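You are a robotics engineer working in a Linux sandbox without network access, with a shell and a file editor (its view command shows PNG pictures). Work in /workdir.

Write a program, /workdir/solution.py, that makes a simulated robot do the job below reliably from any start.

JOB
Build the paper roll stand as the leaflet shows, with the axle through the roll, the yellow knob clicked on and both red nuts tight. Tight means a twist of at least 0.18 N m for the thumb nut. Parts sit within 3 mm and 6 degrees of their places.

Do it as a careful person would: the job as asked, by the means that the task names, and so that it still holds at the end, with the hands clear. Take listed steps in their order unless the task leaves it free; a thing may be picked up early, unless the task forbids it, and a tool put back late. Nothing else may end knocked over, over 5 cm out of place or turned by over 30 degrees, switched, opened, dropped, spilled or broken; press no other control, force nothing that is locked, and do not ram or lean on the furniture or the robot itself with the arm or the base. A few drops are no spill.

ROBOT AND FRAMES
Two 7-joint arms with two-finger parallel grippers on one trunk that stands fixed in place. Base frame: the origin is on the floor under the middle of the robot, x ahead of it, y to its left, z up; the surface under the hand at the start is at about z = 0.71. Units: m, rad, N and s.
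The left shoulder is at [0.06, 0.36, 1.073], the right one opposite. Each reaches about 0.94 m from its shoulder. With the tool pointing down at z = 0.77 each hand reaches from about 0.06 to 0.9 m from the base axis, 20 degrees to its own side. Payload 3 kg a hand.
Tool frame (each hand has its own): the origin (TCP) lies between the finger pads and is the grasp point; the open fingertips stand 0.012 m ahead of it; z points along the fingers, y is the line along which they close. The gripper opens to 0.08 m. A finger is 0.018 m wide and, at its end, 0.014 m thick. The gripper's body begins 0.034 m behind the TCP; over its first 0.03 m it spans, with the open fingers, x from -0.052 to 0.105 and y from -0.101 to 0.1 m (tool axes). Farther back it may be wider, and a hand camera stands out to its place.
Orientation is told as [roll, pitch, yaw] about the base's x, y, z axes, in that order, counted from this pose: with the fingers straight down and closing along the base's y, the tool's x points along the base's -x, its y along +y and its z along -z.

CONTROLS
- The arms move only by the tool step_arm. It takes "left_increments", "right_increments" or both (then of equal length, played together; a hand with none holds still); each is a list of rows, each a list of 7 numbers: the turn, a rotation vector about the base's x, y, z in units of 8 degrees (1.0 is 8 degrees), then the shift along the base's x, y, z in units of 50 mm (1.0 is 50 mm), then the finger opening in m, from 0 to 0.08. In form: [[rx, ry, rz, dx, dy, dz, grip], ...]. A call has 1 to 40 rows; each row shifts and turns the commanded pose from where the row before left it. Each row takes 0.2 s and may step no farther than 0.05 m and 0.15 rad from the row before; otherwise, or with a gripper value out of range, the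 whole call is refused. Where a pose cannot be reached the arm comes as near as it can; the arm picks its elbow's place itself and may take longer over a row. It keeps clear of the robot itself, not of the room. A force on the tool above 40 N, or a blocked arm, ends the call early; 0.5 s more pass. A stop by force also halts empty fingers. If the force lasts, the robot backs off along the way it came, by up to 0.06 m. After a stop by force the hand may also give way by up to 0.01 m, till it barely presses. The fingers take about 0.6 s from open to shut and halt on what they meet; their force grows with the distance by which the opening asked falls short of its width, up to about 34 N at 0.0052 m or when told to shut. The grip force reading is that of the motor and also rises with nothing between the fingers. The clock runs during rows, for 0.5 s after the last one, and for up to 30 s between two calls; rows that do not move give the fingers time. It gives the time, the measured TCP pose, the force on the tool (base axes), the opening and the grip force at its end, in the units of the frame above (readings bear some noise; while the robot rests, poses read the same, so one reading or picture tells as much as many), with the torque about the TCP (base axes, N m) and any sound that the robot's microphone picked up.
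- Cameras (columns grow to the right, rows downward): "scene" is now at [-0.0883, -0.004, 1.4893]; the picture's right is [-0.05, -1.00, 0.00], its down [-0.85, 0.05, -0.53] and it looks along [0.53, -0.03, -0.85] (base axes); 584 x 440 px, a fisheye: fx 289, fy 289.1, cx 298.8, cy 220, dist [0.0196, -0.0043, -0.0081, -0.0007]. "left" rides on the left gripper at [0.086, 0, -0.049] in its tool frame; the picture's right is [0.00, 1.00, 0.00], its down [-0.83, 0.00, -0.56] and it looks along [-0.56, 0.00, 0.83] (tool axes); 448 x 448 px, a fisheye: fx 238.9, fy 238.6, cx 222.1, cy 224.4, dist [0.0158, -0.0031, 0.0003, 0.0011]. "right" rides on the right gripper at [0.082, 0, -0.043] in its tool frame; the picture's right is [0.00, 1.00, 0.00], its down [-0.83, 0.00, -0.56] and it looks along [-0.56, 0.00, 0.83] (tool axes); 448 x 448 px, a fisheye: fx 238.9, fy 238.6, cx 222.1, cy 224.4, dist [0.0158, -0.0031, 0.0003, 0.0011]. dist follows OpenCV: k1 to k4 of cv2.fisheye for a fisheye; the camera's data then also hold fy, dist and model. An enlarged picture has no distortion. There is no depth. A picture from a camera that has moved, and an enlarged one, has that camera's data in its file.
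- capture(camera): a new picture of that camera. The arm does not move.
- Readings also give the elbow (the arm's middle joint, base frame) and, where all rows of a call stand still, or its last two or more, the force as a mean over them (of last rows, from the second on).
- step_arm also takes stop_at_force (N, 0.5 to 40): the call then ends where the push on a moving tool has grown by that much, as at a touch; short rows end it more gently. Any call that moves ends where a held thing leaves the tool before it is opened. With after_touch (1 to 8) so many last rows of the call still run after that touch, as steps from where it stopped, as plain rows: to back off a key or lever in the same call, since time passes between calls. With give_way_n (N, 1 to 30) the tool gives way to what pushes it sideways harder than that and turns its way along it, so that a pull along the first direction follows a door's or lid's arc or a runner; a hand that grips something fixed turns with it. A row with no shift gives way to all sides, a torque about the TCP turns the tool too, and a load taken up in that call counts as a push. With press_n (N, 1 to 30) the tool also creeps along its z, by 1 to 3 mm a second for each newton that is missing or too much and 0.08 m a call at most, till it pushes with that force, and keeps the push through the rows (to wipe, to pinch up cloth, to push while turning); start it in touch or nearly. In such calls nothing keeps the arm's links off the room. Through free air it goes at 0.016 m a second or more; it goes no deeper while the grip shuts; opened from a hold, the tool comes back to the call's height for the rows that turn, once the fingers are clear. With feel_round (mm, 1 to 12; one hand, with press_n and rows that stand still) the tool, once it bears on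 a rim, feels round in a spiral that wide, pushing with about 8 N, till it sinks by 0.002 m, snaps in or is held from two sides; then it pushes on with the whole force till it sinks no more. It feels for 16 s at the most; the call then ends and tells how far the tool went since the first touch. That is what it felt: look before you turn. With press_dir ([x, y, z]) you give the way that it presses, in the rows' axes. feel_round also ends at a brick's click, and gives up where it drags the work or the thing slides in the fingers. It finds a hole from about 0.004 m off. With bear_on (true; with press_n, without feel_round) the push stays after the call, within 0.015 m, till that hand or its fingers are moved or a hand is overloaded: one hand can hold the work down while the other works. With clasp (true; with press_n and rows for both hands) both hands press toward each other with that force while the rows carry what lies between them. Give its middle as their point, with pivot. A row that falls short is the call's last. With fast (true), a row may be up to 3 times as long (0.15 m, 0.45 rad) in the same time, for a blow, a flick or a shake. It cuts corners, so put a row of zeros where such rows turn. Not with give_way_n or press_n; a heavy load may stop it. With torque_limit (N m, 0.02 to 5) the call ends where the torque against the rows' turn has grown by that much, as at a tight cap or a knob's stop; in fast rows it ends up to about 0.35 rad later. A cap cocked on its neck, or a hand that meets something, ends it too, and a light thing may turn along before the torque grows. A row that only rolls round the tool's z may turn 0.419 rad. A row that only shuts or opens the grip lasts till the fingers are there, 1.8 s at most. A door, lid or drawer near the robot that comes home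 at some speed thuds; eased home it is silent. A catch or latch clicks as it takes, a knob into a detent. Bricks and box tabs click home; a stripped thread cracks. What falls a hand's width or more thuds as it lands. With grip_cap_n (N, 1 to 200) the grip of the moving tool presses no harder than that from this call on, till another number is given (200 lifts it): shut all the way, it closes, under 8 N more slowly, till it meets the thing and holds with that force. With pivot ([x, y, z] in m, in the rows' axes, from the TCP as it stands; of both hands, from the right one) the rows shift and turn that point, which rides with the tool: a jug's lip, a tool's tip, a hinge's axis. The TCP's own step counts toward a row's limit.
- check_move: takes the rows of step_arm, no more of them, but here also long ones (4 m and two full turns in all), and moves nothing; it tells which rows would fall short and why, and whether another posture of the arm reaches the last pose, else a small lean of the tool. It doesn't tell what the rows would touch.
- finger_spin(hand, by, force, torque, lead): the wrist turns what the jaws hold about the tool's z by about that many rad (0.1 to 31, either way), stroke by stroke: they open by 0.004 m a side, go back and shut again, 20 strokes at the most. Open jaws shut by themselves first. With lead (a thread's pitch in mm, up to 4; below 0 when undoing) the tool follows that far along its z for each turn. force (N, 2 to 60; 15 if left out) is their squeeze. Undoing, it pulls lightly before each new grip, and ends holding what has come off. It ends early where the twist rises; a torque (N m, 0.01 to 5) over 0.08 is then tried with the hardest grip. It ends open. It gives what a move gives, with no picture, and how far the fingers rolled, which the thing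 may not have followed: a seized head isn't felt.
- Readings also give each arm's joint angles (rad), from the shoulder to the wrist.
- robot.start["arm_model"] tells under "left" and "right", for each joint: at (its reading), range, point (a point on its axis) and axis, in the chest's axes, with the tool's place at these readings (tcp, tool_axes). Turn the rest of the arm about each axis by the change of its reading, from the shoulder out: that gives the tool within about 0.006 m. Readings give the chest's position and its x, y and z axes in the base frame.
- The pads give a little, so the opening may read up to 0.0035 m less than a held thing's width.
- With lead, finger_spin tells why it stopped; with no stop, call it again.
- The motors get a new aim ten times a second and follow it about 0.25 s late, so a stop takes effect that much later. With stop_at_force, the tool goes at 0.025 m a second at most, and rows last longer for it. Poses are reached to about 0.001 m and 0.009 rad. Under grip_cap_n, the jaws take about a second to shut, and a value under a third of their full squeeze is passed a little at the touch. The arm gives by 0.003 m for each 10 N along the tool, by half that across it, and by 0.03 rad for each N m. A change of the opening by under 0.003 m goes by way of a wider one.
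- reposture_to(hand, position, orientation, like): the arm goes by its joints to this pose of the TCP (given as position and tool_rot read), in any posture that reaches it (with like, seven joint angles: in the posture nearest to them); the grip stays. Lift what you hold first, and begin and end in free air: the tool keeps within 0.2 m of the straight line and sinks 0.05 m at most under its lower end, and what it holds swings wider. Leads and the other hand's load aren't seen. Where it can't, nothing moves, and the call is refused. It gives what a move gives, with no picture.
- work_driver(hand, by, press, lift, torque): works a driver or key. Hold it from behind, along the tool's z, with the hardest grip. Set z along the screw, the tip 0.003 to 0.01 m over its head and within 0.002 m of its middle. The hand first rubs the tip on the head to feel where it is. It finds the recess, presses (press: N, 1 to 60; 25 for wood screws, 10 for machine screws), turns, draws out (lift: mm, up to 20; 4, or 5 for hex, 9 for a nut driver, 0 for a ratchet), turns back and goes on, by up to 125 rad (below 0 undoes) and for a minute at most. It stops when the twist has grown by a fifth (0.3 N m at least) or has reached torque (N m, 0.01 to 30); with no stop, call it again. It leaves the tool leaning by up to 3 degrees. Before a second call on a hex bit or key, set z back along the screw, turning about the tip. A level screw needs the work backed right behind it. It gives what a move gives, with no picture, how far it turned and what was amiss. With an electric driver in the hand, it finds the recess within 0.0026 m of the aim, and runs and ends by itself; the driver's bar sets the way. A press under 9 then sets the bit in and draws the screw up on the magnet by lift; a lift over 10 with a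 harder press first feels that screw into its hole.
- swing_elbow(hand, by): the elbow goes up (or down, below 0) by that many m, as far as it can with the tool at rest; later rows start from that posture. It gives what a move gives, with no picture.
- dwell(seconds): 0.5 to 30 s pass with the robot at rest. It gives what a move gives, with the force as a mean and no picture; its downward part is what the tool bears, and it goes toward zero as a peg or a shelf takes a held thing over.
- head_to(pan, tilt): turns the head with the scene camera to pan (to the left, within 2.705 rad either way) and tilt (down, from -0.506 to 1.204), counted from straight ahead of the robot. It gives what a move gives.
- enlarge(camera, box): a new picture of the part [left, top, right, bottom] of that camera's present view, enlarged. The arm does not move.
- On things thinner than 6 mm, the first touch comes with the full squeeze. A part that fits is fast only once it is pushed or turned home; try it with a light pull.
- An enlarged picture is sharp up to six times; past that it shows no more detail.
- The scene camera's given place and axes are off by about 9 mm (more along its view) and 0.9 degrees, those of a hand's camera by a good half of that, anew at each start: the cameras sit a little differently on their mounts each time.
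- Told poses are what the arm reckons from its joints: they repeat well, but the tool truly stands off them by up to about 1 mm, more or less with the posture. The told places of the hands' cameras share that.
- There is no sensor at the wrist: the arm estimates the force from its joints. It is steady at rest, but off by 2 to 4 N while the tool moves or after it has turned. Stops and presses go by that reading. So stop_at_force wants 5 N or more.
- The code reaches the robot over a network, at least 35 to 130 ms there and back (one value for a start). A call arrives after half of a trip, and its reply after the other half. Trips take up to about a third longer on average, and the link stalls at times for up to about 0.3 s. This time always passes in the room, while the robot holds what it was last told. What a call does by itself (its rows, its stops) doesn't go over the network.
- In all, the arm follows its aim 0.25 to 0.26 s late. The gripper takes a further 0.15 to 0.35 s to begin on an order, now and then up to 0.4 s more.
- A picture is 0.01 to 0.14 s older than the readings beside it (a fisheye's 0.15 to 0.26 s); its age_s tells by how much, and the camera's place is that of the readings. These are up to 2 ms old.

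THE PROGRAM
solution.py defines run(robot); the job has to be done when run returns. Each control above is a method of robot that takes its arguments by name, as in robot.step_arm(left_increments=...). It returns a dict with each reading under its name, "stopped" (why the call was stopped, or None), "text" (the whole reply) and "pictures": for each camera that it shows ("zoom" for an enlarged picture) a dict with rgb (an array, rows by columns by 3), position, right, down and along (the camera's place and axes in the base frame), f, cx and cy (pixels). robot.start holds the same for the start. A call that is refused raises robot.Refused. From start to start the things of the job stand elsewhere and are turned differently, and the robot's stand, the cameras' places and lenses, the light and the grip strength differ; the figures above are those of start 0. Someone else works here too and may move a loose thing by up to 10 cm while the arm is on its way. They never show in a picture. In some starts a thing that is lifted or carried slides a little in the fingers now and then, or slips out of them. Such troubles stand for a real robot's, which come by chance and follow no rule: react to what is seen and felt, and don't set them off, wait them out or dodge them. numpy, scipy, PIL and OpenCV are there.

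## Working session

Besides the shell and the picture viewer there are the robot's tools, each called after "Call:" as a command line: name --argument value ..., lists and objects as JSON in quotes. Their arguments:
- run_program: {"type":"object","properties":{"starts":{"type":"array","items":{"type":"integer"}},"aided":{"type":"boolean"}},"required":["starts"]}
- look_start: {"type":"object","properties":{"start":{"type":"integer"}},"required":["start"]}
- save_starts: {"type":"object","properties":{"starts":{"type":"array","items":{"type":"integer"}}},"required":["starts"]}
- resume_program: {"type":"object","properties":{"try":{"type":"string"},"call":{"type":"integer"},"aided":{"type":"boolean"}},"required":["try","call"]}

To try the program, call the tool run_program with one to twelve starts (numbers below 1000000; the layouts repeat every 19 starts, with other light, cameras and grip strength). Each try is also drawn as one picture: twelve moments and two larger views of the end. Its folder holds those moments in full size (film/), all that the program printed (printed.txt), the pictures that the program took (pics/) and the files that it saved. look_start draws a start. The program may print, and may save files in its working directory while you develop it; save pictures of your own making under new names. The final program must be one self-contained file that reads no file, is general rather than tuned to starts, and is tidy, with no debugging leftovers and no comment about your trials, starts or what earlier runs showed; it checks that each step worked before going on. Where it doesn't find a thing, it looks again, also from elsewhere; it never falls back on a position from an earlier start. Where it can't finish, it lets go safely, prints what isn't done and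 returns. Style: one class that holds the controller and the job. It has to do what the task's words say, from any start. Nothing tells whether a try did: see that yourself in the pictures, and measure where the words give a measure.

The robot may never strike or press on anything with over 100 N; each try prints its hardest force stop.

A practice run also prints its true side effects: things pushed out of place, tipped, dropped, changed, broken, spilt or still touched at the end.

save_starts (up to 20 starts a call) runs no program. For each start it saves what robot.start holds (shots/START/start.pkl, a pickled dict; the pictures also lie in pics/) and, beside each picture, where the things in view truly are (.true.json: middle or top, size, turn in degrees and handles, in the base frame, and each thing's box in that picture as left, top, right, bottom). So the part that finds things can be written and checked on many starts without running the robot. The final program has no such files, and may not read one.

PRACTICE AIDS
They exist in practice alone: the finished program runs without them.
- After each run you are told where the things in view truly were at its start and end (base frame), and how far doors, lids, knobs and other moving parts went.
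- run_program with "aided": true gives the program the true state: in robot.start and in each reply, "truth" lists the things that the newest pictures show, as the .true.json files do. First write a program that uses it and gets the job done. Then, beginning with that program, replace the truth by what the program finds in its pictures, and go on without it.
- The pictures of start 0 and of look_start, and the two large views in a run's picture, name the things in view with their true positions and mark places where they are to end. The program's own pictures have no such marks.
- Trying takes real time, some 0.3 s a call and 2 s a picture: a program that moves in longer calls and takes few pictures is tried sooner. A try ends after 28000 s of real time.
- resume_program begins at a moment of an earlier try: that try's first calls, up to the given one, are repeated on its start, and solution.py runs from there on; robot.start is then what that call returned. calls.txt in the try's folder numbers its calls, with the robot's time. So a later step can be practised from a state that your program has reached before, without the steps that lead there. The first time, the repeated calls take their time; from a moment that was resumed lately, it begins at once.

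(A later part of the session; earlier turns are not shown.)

```bash
cd /workdir && ls && wc -l src/* && cat src/10_head.py src/20_body.py
```

```text
build.py
dev.py
e1.py
ed.py
fs.py
k1.py
kin.py
lib0.py
lint.py
m1.py
m2.py
m3.py
meas.py
o1.py
o10.py
o11.py
o12.py
o13.py
o14.py
o15.py
o16.py
o17.py
o2.py
o3.py
o4.py
o5.py
o6.py
o7.py
o8.py
o9.py
off.py
pics
ps.py
runs
sheet.py
shots
solution.py
src
src_v1
src_v2
src_v3
start0
t.py
t_nut.py
t_survey.py
tmp
  355 src/10_head.py
  452 src/20_body.py
  335 src/30_find.py
  461 src/40_job.py
    4 src/90_run.py
 1607 total
"""Builds the paper roll stand with two arms, following the leaflet's seven steps.

Every part is known by its shape. The hand cameras are calibrated on the board, parts are located by
fitting their edges to pictures, and a held part is measured against its seat before it is put in.
Poses are 4 x 4 matrices in metres; shapes are given in millimetres and angles in degrees.
"""
from functools import cache
from itertools import product
from types import SimpleNamespace

import cv2
import numpy as np
from scipy.ndimage import gaussian_filter1d, maximum_filter
from scipy.spatial.transform import Rotation

MM = 0.001
TABLE = 0.71
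HANDS = ("left", "right")
OTHER = {"left": "right", "right": "left"}
SIDE = {"left": 1, "right": -1}
OPEN = 0.08
POSTURE = [-0.41, 0.0, 2.48, 0.0, 1.33, 0.0]  # the joint angles of a parked arm, but for the first
WRIST = 150  # how far a hand turns to either side of its middle
GIVE = 0.0003  # how far the arm yields along the fingers for each newton
SEEN = 0.62  # the share of a part's edges that a picture has to bear out


# ---------------------------------------------------------------- geometry

def at(x=0.0, y=0.0, z=0.0):
    pose = np.eye(4)
    pose[:3, 3] = x, y, z
    return pose


def turn(axis, degrees):
    pose = np.eye(4)
    pose[:3, :3] = Rotation.from_euler(axis, degrees, degrees=True).as_matrix()
    return pose


def down(yaw=0.0, lean=0.0):
    """Fingers down, camera toward -x, then leaned (above 0 the camera rises) and turned."""
    return turn("z", yaw) @ turn("y", lean) @ np.diag([-1.0, 1.0, -1.0, 1.0])


def inv(pose):
    return np.linalg.inv(pose)


def carry(pose, points):
    return np.asarray(points, float) @ pose[:3, :3].T + pose[:3, 3]


def unit(vectors):
    return vectors / np.maximum(np.linalg.norm(vectors, axis=-1, keepdims=True), 1e-12)


def nudge(twist):
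    """The pose made of a shift and a rotation vector."""
    pose = at(*twist[:3])
    pose[:3, :3] = Rotation.from_rotvec(twist[3:]).as_matrix()
    return pose


def rotvec(pose):
    return Rotation.from_matrix(pose[:3, :3]).as_rotvec()


def apart(a, b):
    """Distance and angle between two poses."""
    return np.linalg.norm(a[:3, 3] - b[:3, 3]), np.degrees(np.linalg.norm(rotvec(inv(a) @ b)))


def wrap(degrees):
    return (degrees + 180.0) % 360.0 - 180.0


def yaw_of(pose):
    return np.degrees(np.arctan2(pose[1, 0], pose[0, 0]))


def level(pose):
    """The same place and heading with the z axis upright."""
    return at(*pose[:3, 3]) @ turn("z", yaw_of(pose))


def raised(pose, height):
    return at(z=height - pose[2, 3]) @ pose


def squares(points):
    """The indices of points in a map of 200 by 200 squares of 1 cm."""
    return tuple(np.clip(((points[:, :2] + [0.5, 1.0]) * 100).astype(int), 0, 199).T)


def doubt(x, y, z, roll, pitch, yaw):
    """Standard deviations of a pose along and about its own axes, from mm and degrees."""
    return np.r_[np.array([x, y, z]) * MM, np.radians([roll, pitch, yaw])]


# ---------------------------------------------------------------- shapes

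def box(x0, x1, y0, y1, z0, z1, hole=False):
    low, high = np.array([x0, y0, z0]) * MM, np.array([x1, y1, z1]) * MM
    return SimpleNamespace(middle=(low + high) / 2, half=np.abs(high - low) / 2, axis=None, hole=hole)


def rod(axis, start, end, radius, offset=(0, 0, 0), hole=False):
    middle, half = np.array(offset, float), np.full(3, float(radius))
    middle[axis], half[axis] = (start + end) / 2, (end - start) / 2
    return SimpleNamespace(middle=middle * MM, half=half * MM, axis=axis, hole=hole, radius=radius * MM)


def tray(length, width):
    x, y = length / 2, width / 2
    return [box(-x, x, -y, y, 0, 11), box(5 - x, x - 5, 5 - y, y - 5, 4, 11, hole=True)]


def hand_solids(opening):
    """The room that the fingers close on, the hand's camera, the gripper and the wrist in the tool frame."""
    y = opening / MM / 2
    solids = [box(-9, 9, -y, y, -6, 12), box(75, 107, -15, 15, -72, -34), box(-20, 20, -102, 102, -108, -37),
              box(-9, 9, -100, 100, -37, -34), box(-52, -32, -17, 17, -80, -45), rod(2, -260, -108, 46)]
    for s in (-1, 1):
        solids += [box(-9, 9, s * y, s * (y + 14), -6, 12), box(-10, 10, s * (y + 8), s * (y + 20), -18, -6),
                   box(-10.5, 10.5, s * (y + 12), s * (y + 26), -34, -18)]
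    return solids


def shape(colour, rest, period, solids):
    """rest: usual height of the shape's origin over the table; period: the turn that maps it on itself."""
    return SimpleNamespace(colour=colour, rest=rest * MM, period=period, solids=solids)


# Long parts lie along their x axis and are gripped along y. Origins: the middle of the board's top, a side
# piece's shoulder, the inner face of the axle's head, the roll's middle, and the underside of all others.
SLOT_X, SLOT_Y, STUD_X, STUD_Y = 115, 35, 125, -52
SHAPES = {
    "board": shape("wood", 20, 360, [box(-150, 150, -75, 75, -20, 0)] + [
        solid for s in (-1, 1) for solid in (
            box(s * SLOT_X - 6.5, s * SLOT_X + 6.5, SLOT_Y - 20.5, SLOT_Y + 20.5, -16, 0, hole=True),
            rod(2, 0, 22, 3, (s * STUD_X, STUD_Y, 0)))]),
    "fork": shape("teal", 10, 360, [box(-14.8, 0, -20, 20, -5.9, 5.9), box(0, 81.8, -27, 27, -5.9, 5.9),
                                    box(81.8, 93.7, -20, 20, -5.9, 5.9), box(39, 94, -6.5, 6.5, -6, 6, hole=True)]),
    "axle": shape("wood", 19, 360, [rod(0, -20, -17, 11), rod(0, -17, 0, 14), rod(0, 0, 260.7, 6)]),
    "roll": shape("white", 32, 180, [rod(0, -105, 105, 28), rod(0, -105, 105, 11, hole=True)]),
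    "knob": shape("yellow", 0, 0, [rod(2, 0, 18, 14), rod(2, 18, 21, 11), rod(2, 0, 13, 6.3, hole=True)]),
    "ledge": shape("white", 11, 180, [box(-135, 135, -29, 29, 0, 10)] + [
        solid for s in (-1, 1) for solid in (
            box(s * SLOT_X - 7, s * SLOT_X + 7, -21, 21, 0, 10, hole=True), box(-98, 98, s * 23, s * 29, 10, 16))]),
    "bar": shape("teal", 11, 180, [box(-140, 140, -11, 11, 0, 10)] + [
        rod(2, 0, 10, 3.8, (s * STUD_X, 0, 0), hole=True) for s in (-1, 1)]),
    "nut": shape("red", 0, 0, [rod(2, 0, 4, 7.5), rod(2, 4, 16, 13.7), rod(2, 0, 16, 3.25, hole=True)]),
    "large tray": shape("black", 0, 180, tray(330, 310)),
    "small tray": shape("black", 0, 180, tray(210, 220)),
}
# How wide each part is between the fingers, and at what height and places along it it can be gripped.
GRIPS = {"fork": (54, 8.5, (16, 40, 65)), "axle": (28, 2, (-11.5,)), "roll": (56, 3, (0, -40, 40, -80, 80)),
         "ledge": (58, 14, (0, -40, 40, -80, 80, -120, 120)), "bar": (22, 14, (0, -50, 50, -100, 100)),
         "knob": (28, 16, (0,)), "nut": (27, 16, (0,))}
LEANS = (-22, 50)  # how far a hand can lean when it is down on the table
AXLE, AXLE_Z, AXLE_X = 0.261, 0.045, 0.124  # the shaft's length and height, and the places of head and knob
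LEDGE_Z, PRONG_Z, STUD_Z = 0.082, 0.094, 0.022  # heights over the board
FORKS, NUTS, SMALL = ("fork1", "fork2"), ("nut1", "nut2"), ("knob", "nut1", "nut2")
STROKES = {"right": (55, -17), "left": (17, -55)}  # the hand's turns at its stud that keep it off the stand
BOARD, LYING, LOOSE = doubt(3, 3, 0.3, 0.1, 0.1, 1), doubt(3, 3, 2, 1, 1, 2), doubt(3, 3, 3, 3, 3, 3)
RESTING, ALONG = doubt(3, 3, 0.2, 0.1, 0.1, 2), doubt(2, 0.5, 0.5, 0.1, 0.1, 0.1)
HELD, SLID = doubt(2, 1.2, 2, 0.5, 1.5, 0.5), doubt(5, 1, 5, 0.3, 7, 0.3)  # in the axes of the holding tool
ENDS = [[-SLOT_X * MM, 0, 0], [SLOT_X * MM, 0, 0]]
YAWS = sorted(range(-180, 180, 15), key=abs)
FORK_GRASPS = [at(0.077) @ turn("y", -90) @ turn("z", yaw) for yaw in (180, 0)]


def shape_of(name):
    return SHAPES[name.rstrip("12")]


def width_of(name):
    return GRIPS[name.rstrip("12")][0] * MM


def centre_of(name):
    ends = np.array([solid.middle + s * solid.half for solid in shape_of(name).solids for s in (-1, 1)])
    return (ends.min(0) + ends.max(0)) / 2


def ways_to_lie(name, pose):
    """Poses with the same middle in which a dropped part may have come to rest."""
    if name in SMALL:
        turns = [turn("y", 180)] + [turn("z", yaw) @ turn("y", 90) for yaw in range(0, 360, 30)]
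    else:
        turns = [turn(axis, angle) for axis in "xy" for angle in (-17, 17)] + [turn("x", 180)] * (name == "ledge")
    return [level(pose @ at(*centre_of(name))) @ tilt @ at(*-centre_of(name)) for tilt in [at(), *turns]]


def grasps_of(name, pose):
    """All grasps of a part that lies so, in its frame; those of a tumbled nut or knob allow to tip it up."""
    if name in SMALL:
        yaws = YAWS if abs(pose[2, 2]) > 0.7 else [yaw_of(pose @ turn("y", -90)) + flip for flip in (0, 180)]
        tools = [at(*carry(pose, centre_of(name))) @ down(yaw, lean) @ at(z=-0.004) for lean in LEANS for yaw in yaws]
        return sorted((inv(pose) @ tool for tool in tools), key=lambda grasp: setting_lean(name, inv(grasp))[1])
    _, height, places = GRIPS[name.rstrip("12")]
    return [turn("x", 180 * (pose[2, 2] < 0)) @ at(x * MM, 0, height * MM) @ down(yaw, lean)
            for lean in (0, 30) for x in places for yaw in (0, 180)]


def setting_lean(name, in_hand):
    """The hand's lean that best sets a held part down the right way up, and the tilt that is left."""
    lean = np.degrees(np.arctan2(in_hand[0, 2], -in_hand[2, 2]))
    lean = (lean + 70) % 180 - 70 if name in FORKS else wrap(lean - 14) + 14
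    return np.clip(lean, *LEANS), round(abs(lean - np.clip(lean, *LEANS)))


def span(solid, origin, rays):
    """Where rays enter and leave a box or rod; entry lies beyond exit for a miss."""
    start = origin - solid.middle
    safe = np.where(np.abs(rays) < 1e-9, 1e-9, rays)
    a, b = (-solid.half - start) / safe, (solid.half - start) / safe
    enter, leave = np.minimum(a, b).max(1), np.maximum(a, b).min(1)
    if solid.axis is not None:
        flat = np.arange(3) != solid.axis
        s, d = start[flat], safe[:, flat]
        square = (d * d).sum(1)
        middle = -(d @ s) / square
        reach = middle ** 2 - (s @ s - solid.radius ** 2) / square
        half = np.sqrt(np.maximum(reach, 0))
        enter = np.maximum(enter, np.where(reach > 0, middle - half, np.inf))
        leave = np.minimum(leave, middle + half)
    return enter, leave


def cast(solids, origin, targets):
    """How far the rays from origin toward the targets go before they meet the solids."""
    rays = unit(targets - origin)
    enter, leave = np.array([span(solid, origin, rays) for solid in solids]).transpose(1, 0, 2)
    hole = np.array([solid.hole for solid in solids])
    first = np.where(hole[:, None], leave, enter)
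    within = (first[:, None] + 1e-6 > enter) & (first[:, None] + 1e-6 < leave)
    return np.where(within[:, ~hole].any(1) & ~within[:, hole].any(1) & (first > 0), first, 9.0).min(0)


def distance(solids, points):
    """Signed distance of points from the solids."""
    result = np.full(len(points), np.inf)
    for solid in sorted(solids, key=lambda s: s.hole):
        offset = points - solid.middle
        over = np.abs(offset) - solid.half
        if solid.axis is not None:
            radial = np.linalg.norm(np.delete(offset, solid.axis, 1), axis=1) - solid.radius
            over = np.c_[over[:, solid.axis], radial]
        gap = np.linalg.norm(np.maximum(over, 0), axis=1) + np.minimum(over.max(1), 0)
        result = np.maximum(result, -gap) if solid.hole else np.minimum(result, gap)
    return result


def outline(solids, eye=(1, 1, 1), step=0.006):
    """Points on the solids' edges and the steps between them, with the flanks of rods as seen from eye."""
    points, directions = [], []

    def line(middle, axis, half):
        count = int(np.clip(2 * half / step, 3, 250))
        steps = np.linspace(-1, 1, count) * max(half - 0.0015, half * 0.4)
        points.append(middle + np.outer(steps, np.eye(3)[axis]))
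        directions.append(np.tile(np.eye(3)[axis] * 2 * half / count, (count, 1)))

    for solid in solids:
        if solid.axis is None:
            for axis in range(3):
                for signs in ((-1, -1), (-1, 1), (1, -1), (1, 1)):
                    line(solid.middle + np.insert(signs, axis, 0) * solid.half, axis, solid.half[axis])
            continue
        along, u, v = np.roll(np.eye(3), -solid.axis, 0)
        angles = np.linspace(0, 2 * np.pi, int(np.clip(2 * np.pi * solid.radius / step, 16, 120)), endpoint=False)
        ring = np.outer(np.cos(angles), u) + np.outer(np.sin(angles), v)
        for s in (-1, 1):
            points.append(solid.middle + s * solid.half * along + solid.radius * ring)
            directions.append(np.cross(along, ring) * solid.radius * angles[1])
        eu, ev = (eye - solid.middle) @ u, (eye - solid.middle) @ v
        if not solid.hole and np.hypot(eu, ev) > solid.radius and solid.half[solid.axis] > 0.002:
            for angle in np.arctan2(ev, eu) + np.array([-1, 1]) * np.arccos(solid.radius / np.hypot(eu, ev)):
                flank = solid.middle + solid.radius * (np.cos(angle) * u + np.sin(angle) * v)
                line(flank, solid.axis, solid.half[solid.axis])
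    return np.vstack(points), np.vstack(directions)


@cache
def points_of(name):
    return outline(shape_of(name).solids)[0]


def visible_edges(solids, eye, points, directions):
    """Those edge points that show from eye: place, direction, sideways direction and whether on the
    silhouette, where the sideways direction points away from the part."""
    reach = np.linalg.norm(points - eye, axis=1)
    across = np.cross(directions, points - eye)
    facing = np.linalg.norm(across, axis=1) / reach / np.linalg.norm(directions, axis=1)
    across = unit(across)
    step = 0.0003
    middle, plus, minus = (cast(solids, eye, points + s * step * across) for s in (0, 1, -1))
    silhouette = (plus > 8) != (minus > 8)
    crease = (plus < 8) & (minus < 8) & (np.abs(plus + minus - 2 * reach) > step)
    keep = (silhouette | crease) & (middle > reach - 0.0005) & (facing > 0.05)
    keep &= np.minimum(plus, minus) < reach + 0.004
    across[minus > 8] *= -1
    return points[keep], directions[keep], across[keep], silhouette[keep]


# ---------------------------------------------------------------- pictures

def project(lens, camera, points):
    """Pixels of base-frame points; points far off the axis land outside the picture."""
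    local = carry(inv(camera), points)
    if "dist" in lens:
        radius = np.maximum(np.hypot(local[:, 0], local[:, 1]), 1e-9)
        angle = np.arctan2(radius, local[:, 2])
        scale = angle * np.polyval([*lens["dist"][::-1], 1.0], np.minimum(angle, 1.2) ** 2) / radius
< truncated lines 372-619 >
...self, hand):
        """The force with which the tool presses along its fingers."""
        return -np.dot(self.reading[hand + "_contact_force"], self.tool(hand)[:3, 2])

    # ------------------------------------------------------------ seeing

    @staticmethod
    def told_camera(picture):
        pose = at(*picture["position"])
        pose[:3, :3] = Rotation.from_matrix(np.c_[picture["right"], picture["down"], picture["along"]]).as_matrix()
        return pose

    def camera(self, view):
        return view.told @ self.correction[view.hand]

    def facing(self, hand, point, reach, yaw, tilt):
        """The tool pose whose camera looks at point from reach away, tilt off the vertical."""
        pose = down(yaw, 34 - tilt)
        camera = pose @ self.mount[hand] @ self.correction[hand]
        return at(*(point - reach * camera[:3, 2] - camera[:3, 3])) @ pose

    def look(self, hand, points=None, margin=0.012):
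        """A picture by a hand's camera, enlarged around the points if they are close enough together."""
        picture = None
        if points is not None:
            lens, camera = self.lens[hand], self.tool(hand) @ self.mount[hand] @ self.correction[hand]
            pixels = np.clip(project(lens, camera, points), 0, 447)
            pad = margin * lens["f"] / np.linalg.norm(points - camera[:3, 3], axis=1).min()
            half = max(np.ptp(pixels, axis=0).max() / 2 + pad, 38)
            if half < 150:
                middle = np.clip((pixels.min(0) + pixels.max(0)) / 2, half, 447 - half)
                frame = [int(v) for v in (*(middle - half), *(middle + half))]
                picture = self.robot.enlarge(camera=hand, box=frame)["pictures"]["zoom"]
        if picture is None:
            picture = self.robot.capture(camera=hand)["pictures"][hand]
        rgb = np.asarray(picture["rgb"])
        return SimpleNamespace(
            hand=hand, lens=picture, told=self.told_camera(picture), rgb=rgb, contrast=contrast_image(rgb),
            hands=[(hand_solids(self.opening(h))[1:], self.tool(h), h) for h in HANDS])

    def corners(self, name):
        return carry(self.where[name], points_of(name))

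    @staticmethod
    def unhidden(view, camera, points, name, poses):
        """Which points of a part are hidden neither by a hand nor by another part."""
        clear = np.ones(len(points), bool)
        eye = camera[:3, 3]
        screens = [(solids[1:] if hand == view.hand else solids, pose, 0.0012)
                   for solids, pose, hand in view.hands]
        screens += [(shape_of(other).solids, pose, 0.0004) for other, pose in poses.items()
                    if other != name and "tray" not in other]
        reach = np.linalg.norm(points - eye, axis=1)
        for solids, pose, margin in screens:
            grown = [SimpleNamespace(**{**vars(s), "half": s.half + (-margin if s.hole else margin)}) for s in solids]
            if not any(s.hole for s in solids):
                solids = grown
            clear &= cast(solids, carry(inv(pose), eye), carry(inv(pose), points)) > reach - margin
        return clear

    def edge_evidence(self, view, camera, name, poses, frame, search):
        """For each edge point of a part: the picture's edges across it, and how it shifts with frame and camera."""
        form, pose = shape_of(name), poses[name]
        eye = carry(inv(pose), camera[:3, 3])
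        framed = in_picture(view.lens, camera, carry(pose, points_of(name)))
        if framed.sum() < 4:
            return None
        spacing = 5 * np.median(np.linalg.norm(points_of(name)[framed] - eye, axis=1)) / view.lens["f"]
        local, along = outline(form.solids, eye, min(spacing, 0.005))
        inside = in_picture(view.lens, camera, carry(pose, local))
        local, along, across, silhouette = visible_edges(form.solids, eye, local[inside], along[inside])
        keep = self.unhidden(view, camera, carry(pose, local), name, poses)
        if keep.sum() < 4:
            return None
        local, along, across, silhouette = local[keep], along[keep], across[keep], silhouette[keep]
        points = carry(pose, local)
        pixels = project(view.lens, camera, points)
        slope = np.stack([project(view.lens, camera, points + 1e-5 * axis) - pixels for axis in np.eye(3)], 2) / 1e-5
        tangent = np.einsum("nij,nj->ni", slope, along @ pose[:3, :3].T)
        length, tangent = np.minimum(np.linalg.norm(tangent, axis=1) / 4, 1), unit(tangent)
        normal = tangent[:, ::-1] * [1, -1]
        pull = np.einsum("ni,nij->nj", normal, slope)
        outward = np.sign(np.einsum("nj,nj->n", pull, across @ pose[:3, :3].T))[:, None]
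        normal, pull = normal * outward, pull * outward
        scale = np.linalg.norm(pull, axis=1)

        reach = int(np.clip(search * np.median(scale), 5, 70)) + 3
        offsets = np.arange(-reach, reach + 0.25, 0.5)
        lines = pixels[:, None] + offsets[:, None] * normal[:, None]
        profile = sum(sample(view.contrast, lines + k * tangent[:, None]) for k in (-1.5, 0, 1.5)) / 3
        step = np.linalg.norm(gaussian_filter1d(profile, 1.4, axis=1, order=1), axis=2) * 2
        before, after = np.roll(step, 1, 1), np.roll(step, -1, 1)
        peak = (step > before) & (step >= after) & (np.abs(offsets) < reach - 2)
        peak &= ((lines > 1) & (lines < 446)).all(2)
        places = offsets + 0.25 * (after - before) / np.maximum(2 * step - before - after, 1e-9)
        strength = peak * step ** 2 / (step ** 2 + 0.025 ** 2)
        strength *= step / np.maximum(maximum_filter(step, (1, 9)), 1e-9)
        like = likeness(sample(view.rgb, lines), form.colour)
        inner, outer = np.roll(like, 4, 1), np.roll(like, -4, 1)
        beyond = 1 - 0.6 * outer * (form.colour not in ("white", "black"))
        strength *= np.where(silhouette[:, None], (0.15 + 0.85 * inner) * beyond, 0.6 * np.maximum(inner, outer))

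        by_part, by_camera = pull @ frame[:3, :3], pull @ camera[:3, :3]
        return SimpleNamespace(
            view=view, name=name, seen=keep.mean() * framed.mean(), pixels=pixels, scale=scale, silhouette=silhouette,
            length=length, offsets=offsets, places=np.where(peak, places, 0), strength=strength,
            filled=like[silhouette, 2 * reach - 5], facing=(pull @ pose[:3, :2] / scale[:, None]) ** 2,
            part=np.c_[by_part, np.cross(carry(inv(frame), points), by_part)],
            camera=-np.c_[by_camera, np.cross(carry(inv(camera), points), by_camera)])

    @staticmethod
    def best_guess(evidence, spread, blur):
        """The most promising of many poses drawn around the expected one."""
        draws = np.random.default_rng(0).normal(size=(2500, 6)) * np.linspace(0, 1.3, 2500)[:, None] ** 0.5
        score = -0.0012 * (draws ** 2).sum(1) * (1 + sum(e.length.sum() for e in evidence))
        for e in evidence:
            width = max(blur * np.median(e.scale), 1.0) * 2
            table = gaussian_filter1d(e.strength, width, axis=1, mode="constant") * width * 2.5
            index = np.rint(((draws * spread) @ e.part.T - e.offsets[0]) * 2).astype(int)
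            score += np.minimum(table, 1)[np.arange(len(table)), np.clip(index, 0, len(e.offsets) - 1)] @ e.length
        return draws[score.argmax()] * spread

    def fit(self, views, spreads, search=0.008, calibrate=False):
        """Adjusts the poses of parts, within their spreads, until their edges lie on those of the pictures.

        The first view sets the frame, the others may be off a little; calibrate adjusts the cameras' mounts too.
        A held part is adjusted about its tool's axes. Returns for each part the share of its edges borne out."""
        poses = dict(self.where)
        spreads = dict(spreads)
        names = list(spreads)
        frames = {**poses, **{name: self.tool(hand) for hand, name in self.held.items()}}
        for view in views:
            spreads[id(view)] = doubt(1, 1, 1, 0.2, 0.2, 0.2) * (0.4 if calibrate else 0.01 if view is views[0] else 1)
            if calibrate:
                spreads[view.hand] = doubt(5, 5, 15, 0.8, 0.8, 0.8)
        slot = {key: slice(6 * i, 6 * i + 6) for i, key in enumerate(spreads)}
        prior = np.concatenate(list(spreads.values()))
        total = np.zeros(len(prior))
        for stage, blurs in enumerate((np.geomspace(search / 2.5, search / 6, 6),
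                                       np.geomspace(search / 5, 0.0005, 7), np.geomspace(0.0006, 0.0002, 5))):
            evidence = []
            self.follow(poses, names)
            for view in views:
                camera = self.camera(view) @ nudge(total[slot[id(view)]] + (calibrate and total[slot[view.hand]]))
                evidence += filter(None, (self.edge_evidence(view, camera, name, poses, frames[name] @ nudge(
                    total[slot[name]]), search / (1, 2, 5)[stage]) for name in names))
            self.evidence = evidence
            if not evidence:
                return dict.fromkeys(names, 0.0)
            change = np.zeros(len(prior))
            if stage == 0 and not calibrate:
                blurs = blurs[3:]
                for name in names:
                    change[slot[name]] = self.best_guess([e for e in evidence if e.name == name],
                                                         spreads[name], search / 6)
            for blur in blurs:
                matrix, vector = np.diag(prior ** -2.0), -total * prior ** -2.0
                for e in evidence:
                    slopes = np.zeros((len(e.scale), len(prior)))
                    slopes[:, slot[e.name]], slopes[:, slot[id(e.view)]] = e.part, e.camera
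                    if calibrate:
                        slopes[:, slot[e.view.hand]] = e.camera
                    width = np.maximum(blur * e.scale, 0.9)
                    votes = e.strength * np.exp(-0.5 * ((e.places - (slopes @ change)[:, None]) / width[:, None]) ** 2)
                    e.trust = votes.sum(1) / (votes.sum(1) + 0.08)
                    target = (votes * e.places).sum(1) / (votes.sum(1) + 1e-12)
                    weight = e.trust * e.length / (0.6 * width) ** 2 * min(1.0, 80 / e.length.sum())
                    matrix += slopes.T @ (slopes * weight[:, None])
                    vector += slopes.T @ (weight * target)
                change = np.linalg.solve(matrix, vector)
            total += change
            for name in names:
                poses[name] = frames[name] @ nudge(total[slot[name]]) @ inv(frames[name]) @ self.where[name]
        self.where.update(self.follow(poses, names))
        for hand in {view.hand for view in views if calibrate}:
            self.correction[hand] = self.correction[hand] @ nudge(total[slot[hand]])
        for hand, name in self.held.items():
            if name in names:
                self.in_hand[hand] = inv(self.tool(hand)) @ self.where[name]
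        return {name: self.agreement([e for e in evidence if e.name == name]) for name in names}

    def follow(self, poses, loose=()):
        """Puts each part that sits in or on another where that one is."""
        for name, (carrier, seat) in self.mounted.items():
            if name not in (*loose, *self.held.values()) and carrier in poses:
                poses[name] = poses[carrier] @ seat
        return poses

    @staticmethod
    def agreement(evidence):
        """The share of edges that are borne out; it counts less if those that face one way are not."""
        def share(weigh, benefit=0.0):
            weights = [e.length * weigh(e) for e in evidence]
            borne = sum(e.trust @ w for e, w in zip(evidence, weights))
            return (borne + benefit) / (sum(w.sum() for w in weights) + benefit + 0.5)

        weakest = min(share(lambda e: e.facing[:, axis] * (0.4 + 0.6 * e.silhouette), 2.0) for axis in (0, 1))
        return min((share(lambda e: 1) + share(lambda e: e.silhouette)) / 2, weakest + 0.15)

    def candidates(self, view, name, height):
        """Likely poses of a part that lies at that height, from a top view made of the picture."""
        form, cell, middle, reach = shape_of(name), 0.003, view.told[:2, 3] + [0.1, 0], 0.45
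        above = np.array([0.0003, 0.0002, 3.0])
        points, along, across, silhouette = visible_edges(form.solids, above, *outline(form.solids, above, cell))
        length = np.linalg.norm(along[:, :2], axis=1)
        edge, rim = length / length.sum(), length * silhouette / (length * silhouette).sum()
        top, centre = np.median(points[:, 2]), centre_of(name) * [1, 1, 0]
        points = points - centre
        extent = np.linalg.norm(points[:, :2], axis=1).max() + 0.012
        ticks = np.arange(-(reach + extent), reach + extent, cell)
        x, y = np.meshgrid(middle[0] + ticks, middle[1] + ticks)
        ground = np.stack([x, y, np.full_like(x, height + top)], 2)
        camera = self.camera(view)
        pixels = project(view.lens, camera, ground.reshape(-1, 3)).reshape(*x.shape, 2)
        seen = ((pixels > 2) & (pixels < 445)).all(2).astype(np.float32)
        soft = max(0.35 * cell * view.lens["f"] / (camera[2, 3] - TABLE), 0.3)
        contrast = sample(cv2.GaussianBlur(view.contrast, (0, 0), soft), pixels)
        gx, gy = (cv2.Sobel(contrast, cv2.CV_32F, *order, scale=0.125) for order in ((1, 0), (0, 1)))
        power = (gx ** 2 + gy ** 2).sum(2) + 0.03 ** 2
        layers = [cv2.GaussianBlur(layer * seen, (0, 0), 0.8) for layer in (
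            (gx ** 2 - gy ** 2).sum(2) / power, 2 * (gx * gy).sum(2) / power,
            likeness(sample(view.rgb, pixels), form.colour))]

        half = int(extent / cell)
        best, best_yaw = np.full(x.shape, -9.0, np.float32), np.zeros(x.shape)
        for yaw in np.arange(0, form.period or 1, 2 if extent > 0.11 else 5):
            spot, normal = carry(turn("z", yaw), points)[:, :2], carry(turn("z", yaw), across)[:, :2]
            kernels = np.zeros((3, 2 * half + 1, 2 * half + 1), np.float32)
            marks = [(0, 0, (normal[:, 0] ** 2 - normal[:, 1] ** 2) * edge),
                     (1, 0, 2 * normal[:, 0] * normal[:, 1] * edge), (2, -0.004, rim), (2, 0.006, -0.6 * rim)]
            for layer, shift, weights in marks:
                column, row = (np.rint((spot + shift * normal) / cell).astype(int) + half).T
                np.add.at(kernels[layer], (row, column), weights)
            score = sum(cv2.filter2D(layer, -1, kernel, borderType=cv2.BORDER_CONSTANT)
                        for layer, kernel in zip(layers, kernels))
            best_yaw[score > best] = yaw
            best = np.maximum(best, score)
        best[np.hypot(x - middle[0], y - middle[1]) > reach] = -9
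        peaks = np.argwhere((best == maximum_filter(best, 7)) & (best > 0.35))
        peaks = [p for p in map(tuple, peaks) if not self.occupied(name, camera[:3, 3], ground[p])]
        return [at(x[p], y[p], height) @ turn("z", best_yaw[p] + flip) @ at(*-centre)
                for p in sorted(peaks, key=lambda p: -best[p])[:3] for flip in (0, 180)[:1 + (form.period == 360)]]
```

```bash
cd /workdir && sed -n 300,355p src/10_head.py; sed -n 1,215p src/20_body.py
```

```text
    middle, plus, minus = (cast(solids, eye, points + s * step * across) for s in (0, 1, -1))
    silhouette = (plus > 8) != (minus > 8)
    crease = (plus < 8) & (minus < 8) & (np.abs(plus + minus - 2 * reach) > step)
    keep = (silhouette | crease) & (middle > reach - 0.0005) & (facing > 0.05)
    keep &= np.minimum(plus, minus) < reach + 0.004
    across[minus > 8] *= -1
    return points[keep], directions[keep], across[keep], silhouette[keep]


# ---------------------------------------------------------------- pictures

def project(lens, camera, points):
    """Pixels of base-frame points; points far off the axis land outside the picture."""
    local = carry(inv(camera), points)
    if "dist" in lens:
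        radius = np.maximum(np.hypot(local[:, 0], local[:, 1]), 1e-9)
        angle = np.arctan2(radius, local[:, 2])
        scale = angle * np.polyval([*lens["dist"][::-1], 1.0], np.minimum(angle, 1.2) ** 2) / radius
    else:
        scale = 1 / np.maximum(local[:, 2], 1e-4)
    return local[:, :2] * scale[:, None] * [lens["f"], lens.get("fy", lens["f"])] + [lens["cx"], lens["cy"]]


def in_picture(lens, camera, points):
    pixels = project(lens, camera, points)
    lit = "dist" not in lens or np.linalg.norm(pixels - [lens["cx"], lens["cy"]], axis=1) < 245
    return ((pixels > 4) & (pixels < 443)).all(1) & lit


def sample(image, pixels):
    pixels = pixels.astype(np.float32)
    return cv2.remap(image, pixels[..., 0], pixels[..., 1], cv2.INTER_LINEAR, borderMode=cv2.BORDER_REPLICATE)


def ramp(value, low, high):
    return np.clip((value - low) / (high - low), 0, 1)


def likeness(rgb, colour):
    """How much each pixel looks like a part's colour, from 0 to 1."""
    hue, saturation, value = cv2.split(cv2.cvtColor(rgb.astype(np.float32) / 255, cv2.COLOR_RGB2HSV))
    if colour == "white":
        return ramp(saturation, 0.42, 0.28) * ramp(value, 0.2, 0.4)
    if colour == "black":
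        return ramp(value, 0.42, 0.22)
    middle, width, pale = {"wood": (32, 14, 0.24), "teal": (186, 22, 0.36),
                           "red": (2, 13, 0.5), "yellow": (50, 9, 0.6)}[colour]
    return (ramp(np.abs(wrap(hue - middle)), width + 7, width) * ramp(saturation, pale - 0.09, pale + 0.09)
            * ramp(saturation * value, 0.03, 0.07))


def contrast_image(rgb):
    """Brightness and colour channels in which a step counts alike in light and in shade."""
    light = np.log(cv2.GaussianBlur(rgb.astype(np.float32), (0, 0), 0.7) + 40)
    return light @ np.array([[0.33, 1.0, -0.5], [0.33, 0.0, 1.0], [0.33, -1.0, -0.5]], np.float32)


class StandBuilder:
    """The controller and the job."""

    def __init__(self, robot):
        self.robot = robot
        self.reading = robot.start
        self.lens = {hand: robot.start["pictures"][hand] for hand in HANDS}
        self.aim = {hand: self.tool(hand) for hand in HANDS}
        self.mount = {hand: inv(self.tool(hand)) @ self.told_camera(self.lens[hand]) for hand in HANDS}
        self.correction = {hand: np.eye(4) for hand in HANDS}
        self.grip = {hand: OPEN for hand in HANDS}
        self.held = {hand: None for hand in HANDS}
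        self.in_hand = {}  # each held part's pose in the tool frame
        self.entry = {}  # the tool pose from which it is being put in
        self.where = {}
        self.home = {}  # where each part lay at first
        self.mounted = {}  # part: what it sits on, and its pose on that
        self.doubted = set()  # parts that have to be looked for
        self.mistaken = []  # places where something else was taken for a part
        self.evidence = []

    # ------------------------------------------------------------ moving

    def tool(self, hand):
        angles = np.degrees(self.reading[hand + "_tool_rot"])
        return at(*self.reading[hand + "_position"]) @ turn("xyz", angles) @ down()

    def opening(self, hand):
        return self.reading[hand + "_opening"]

    def lost(self, hand):
        return self.held[hand] is not None and self.opening(hand) < 0.015

    def note(self, reply):
        self.reading = reply
        for hand, name in self.held.items():
            if name:
                self.where[name] = self.tool(hand) @ self.in_hand[hand]
                self.where.update({rider: self.where[name] @ seat for rider, seat in self.riders(name).items()})
        return reply

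    def riders(self, name):
        return {rider: seat for rider, (carrier, seat) in self.mounted.items() if carrier == name}

    def carried(self):
        return [part for name in self.held.values() if name for part in (name, *self.riders(name))]

    @staticmethod
    def heading(hand, pose):
        """Splits a tool pose into a turn about the vertical, unwound as the wrist allows, and a lean."""
        _, _, z, w = Rotation.from_matrix((pose @ down())[:3, :3]).as_quat()
        bearing = np.degrees(np.arctan2(pose[1, 3] - 0.36 * SIDE[hand], pose[0, 3] - 0.06))
        middle = bearing - 45 * SIDE[hand]
        yaw = middle + wrap(np.degrees(2 * np.arctan2(z, w)) - middle)
        return yaw, rotvec(pose @ down() @ turn("z", -yaw)), abs(yaw - middle)

    def legs(self, hand, start, goal, step, count=None):
        """Poses on a straight way from start to goal, at most step apart."""
        (yaw0, lean0, _), (yaw1, lean1, _) = self.heading(hand, start), self.heading(hand, goal)
        if abs(wrap(yaw1 - yaw0)) < 25:
            yaw1 = yaw0 + wrap(yaw1 - yaw0)
        angle = np.radians(abs(yaw1 - yaw0)) + np.linalg.norm(lean1 - lean0)
        count = count or int(max(apart(start, goal)[0], angle * 0.3) / step) + 1
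        return [nudge(np.r_[start[:3, 3] + t * (goal[:3, 3] - start[:3, 3]), lean0 + t * (lean1 - lean0)])
                @ down(yaw0 + t * (yaw1 - yaw0)) for t in np.arange(1, count + 1) / count]

    def route(self, hand, goals, step):
        poses = [self.aim[hand]]
        for goal in goals:
            poses += self.legs(hand, poses[-1], goal, step)
        return poses[1:]

    def rows(self, hand, poses):
        """The rows that lead through these poses; a number among them sets the finger opening."""
        rows, before = [], self.aim[hand]
        for pose in poses:
            if np.isscalar(pose):
                self.grip[hand], pose = pose, before
            rows.append([*(np.degrees(rotvec(pose @ inv(before))) / 8).tolist(),
                         *((pose[:3, 3] - before[:3, 3]) / 0.05).tolist(), float(self.grip[hand])])
            before = pose
        return rows

    def play(self, routes, **options):
        """Runs the hands along their poses together; tells whether nothing stopped them."""
        length = max(map(len, routes.values()))
        for first in range(0, length, 40):
            part = {hand: (poses + poses[-1:] * length)[first:min(first + 40, length)]
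                    for hand, poses in routes.items()}
            rows = {hand + "_increments": self.rows(hand, poses) for hand, poses in part.items()}
            stopped = self.note(self.robot.step_arm(**rows, **options))["stopped"]
            for hand, poses in part.items():
                self.aim[hand] = self.tool(hand) if stopped else poses[-1]
            if "left the tool" in (stopped or "") or any(map(self.lost, HANDS)):
                raise RuntimeError("a part slipped out of the fingers")
            if stopped:
                return False
        return True

    def move(self, hand, *goals, speed=0.2, settle=2):
        """A move through free air; it has to arrive."""
        poses = self.route(hand, goals, speed * 0.2)
        arrived = self.play({hand: poses + poses[-1:] * settle})
        off, angle = apart(self.tool(hand), goals[-1])
        if arrived and settle and 1 < max(off / 0.001, angle) < 15:
            self.aim[hand] = self.tool(hand)
            arrived = self.play({hand: self.route(hand, goals[-1:], 0.02) + [goals[-1]] * 2})
            off, angle = apart(self.tool(hand), goals[-1])
        if not arrived or off > 0.004 or angle > 2.5:
            self.aim[hand] = self.tool(hand)
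            raise RuntimeError(f"the {hand} hand did not arrive ({self.reading['stopped'] or 'it fell short'})")

    def reaches(self, hand, *goals):
        """Whether the hand can follow a way through these poses."""
        step = 0.04
        while len(poses := self.route(hand, goals, step)) > 40:
            step *= 1.3
        return "fall short" not in self.robot.check_move(**{hand + "_increments": self.rows(hand, poses)})["text"]

    def set_grip(self, hand, opening):
        self.play({hand: [opening, self.aim[hand], self.aim[hand]]}, grip_cap_n=200)

    def hull(self, hand, pose):
        """Points on a hand and on what it holds, with the tool at that pose."""
        points = outline(hand_solids(self.opening(hand)), step=0.008)[0]
        if name := self.held[hand]:
            load = [carry(seat, points_of(part)) for part, seat in {name: at(), **self.riders(name)}.items()]
            points = np.vstack([points, carry(self.in_hand[hand], np.vstack(load))])
        return carry(pose, points)

    def clearance(self, hand, pose, ignore=()):
        """How near a hand and what it holds would come to the parts that lie around."""
        points, solids = self.hull(hand, pose), hand_solids(self.opening(hand))
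        other = OTHER[hand]
        gaps = [points[:, 2].min() - TABLE + 0.01,
                distance(hand_solids(self.opening(other)), carry(inv(self.tool(other)), points)).min() - 0.01]
        for name, place in self.where.items():
            if name not in (*ignore, *self.carried()) and apart(place, pose)[0] < 0.5:
                gaps += [distance(shape_of(name).solids, carry(inv(place), points)).min(),
                         distance(solids, carry(inv(pose), self.corners(name))).min()]
        return min(gaps)

    def way_over(self, hand, goal):
        """Up, across above everything on the table, and down to the goal.

        A nut or the knob goes only as high as the things along its way demand, so that it cannot fall far."""
        start = self.aim[hand]
        if apart(start, goal)[0] < 0.02 and apart(start, goal)[1] < 10:
            return [goal]
        skyline, low = np.full((200, 200), TABLE + 0.02), self.held[hand] in SMALL
        for points in map(self.corners, set(self.where) - set(self.carried())):
            np.maximum.at(skyline, squares(points), points[:, 2].max())
        skyline = maximum_filter(skyline, 7) if low else np.full_like(skyline, max(skyline.max(), TABLE + 0.06))
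        way, heights = [start, *self.legs(hand, start, goal, 0.04)], []
        for pose in way:
            hull = self.hull(hand, pose)
            heights.append(pose[2, 3] + 0.025 + (skyline[squares(hull)] - hull[:, 2]).max())
        stations = zip(way, maximum_filter(heights, 3)) if low else product((start, goal), [max(heights)])
        return [raised(pose, max(height, pose[2, 3])) for pose, height in stations] + [goal]

    def twist(self, hand):
        """How far an arm has wound up about its shoulder, in rad."""
        return abs(self.reading[hand + "_joint angles"][2])

    def go(self, hand, goal):
        self.entry.pop(hand, None)
        self.move(hand, *self.way_over(hand, goal))
        if self.twist(hand) > 1.7:
            self.park(hand)
            self.move(hand, *self.way_over(hand, goal))

    def park(self, hand):
        """Takes a hand up and to its side, and unwinds the arm there."""
        self.entry.pop(hand, None)
        outward = 0.6 * SIDE[hand]
        place = at(0.06, 0.36 * SIDE[hand], 1.06) @ turn("z", np.degrees(outward)) @ at(0.36) @ down(0, 15)
        if apart(self.aim[hand], place)[0] > 0.005:
            way = self.way_over(hand, place)
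            way = way if self.reaches(hand, *way) else [at(z=0.06) @ way[0]]
            if not self.play({hand: self.route(hand, way, 0.04) + way[-1:] * 2}):
                raise RuntimeError(f"the {hand} hand met something")
        if apart(self.tool(hand), place)[0] > 0.005 or self.twist(hand) > 0.6:
            self.note(self.robot.reposture_to(hand=hand, position=place[:3, 3].tolist(), like=[-outward, *POSTURE],
                                              orientation=[0.0, np.radians(15), outward]))
            self.aim[hand] = self.tool(hand)

    def choose(self, hand, poses, ignore=(), room=0.003):
        if (index := self.best_of(hand, poses, ignore, room)) is None:
            raise RuntimeError(f"the {hand} hand has no way to get there")
        return index

    def best_of(self, hand, poses, ignore=(), room=0.003):
        """The index of the first pose that the hand can take up clear of things, else of the clearest one."""
        poses = {i: pose for i, pose in enumerate(poses) if self.heading(hand, pose)[2] < WRIST}
        gaps = {i: min(self.clearance(hand, pose, ignore), room) for i, pose in poses.items()}
        return next((i for i in sorted(gaps, key=lambda i: -gaps[i])[:24]
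                     if gaps[i] > -0.002 and self.reaches(hand, *self.way_over(hand, poses[i]))), None)

    def creep(self, hand, goal, speed=0.02, force=9):
        """A slow move that ends at a touch; tells whether it got there untouched."""
        return self.play({hand: self.route(hand, [goal], speed * 0.2) + [goal]}, stop_at_force=force)

    def press(self, hand, force, seconds=2.0, way=(), **options):
        """Pushes along the fingers, on a way and then at rest, and eases off where the tool has got to."""
        way = [self.aim[hand], *way]
        self.play({hand: way + way[-1:] * int(seconds * 5)}, press_n=force, **options)
        self.aim[hand] = self.tool(hand) @ at(z=self.push(hand) * GIVE)

    def push(self, hand):
        """The force with which the tool presses along its fingers."""
        return -np.dot(self.reading[hand + "_contact_force"], self.tool(hand)[:3, 2])

    # ------------------------------------------------------------ seeing
```

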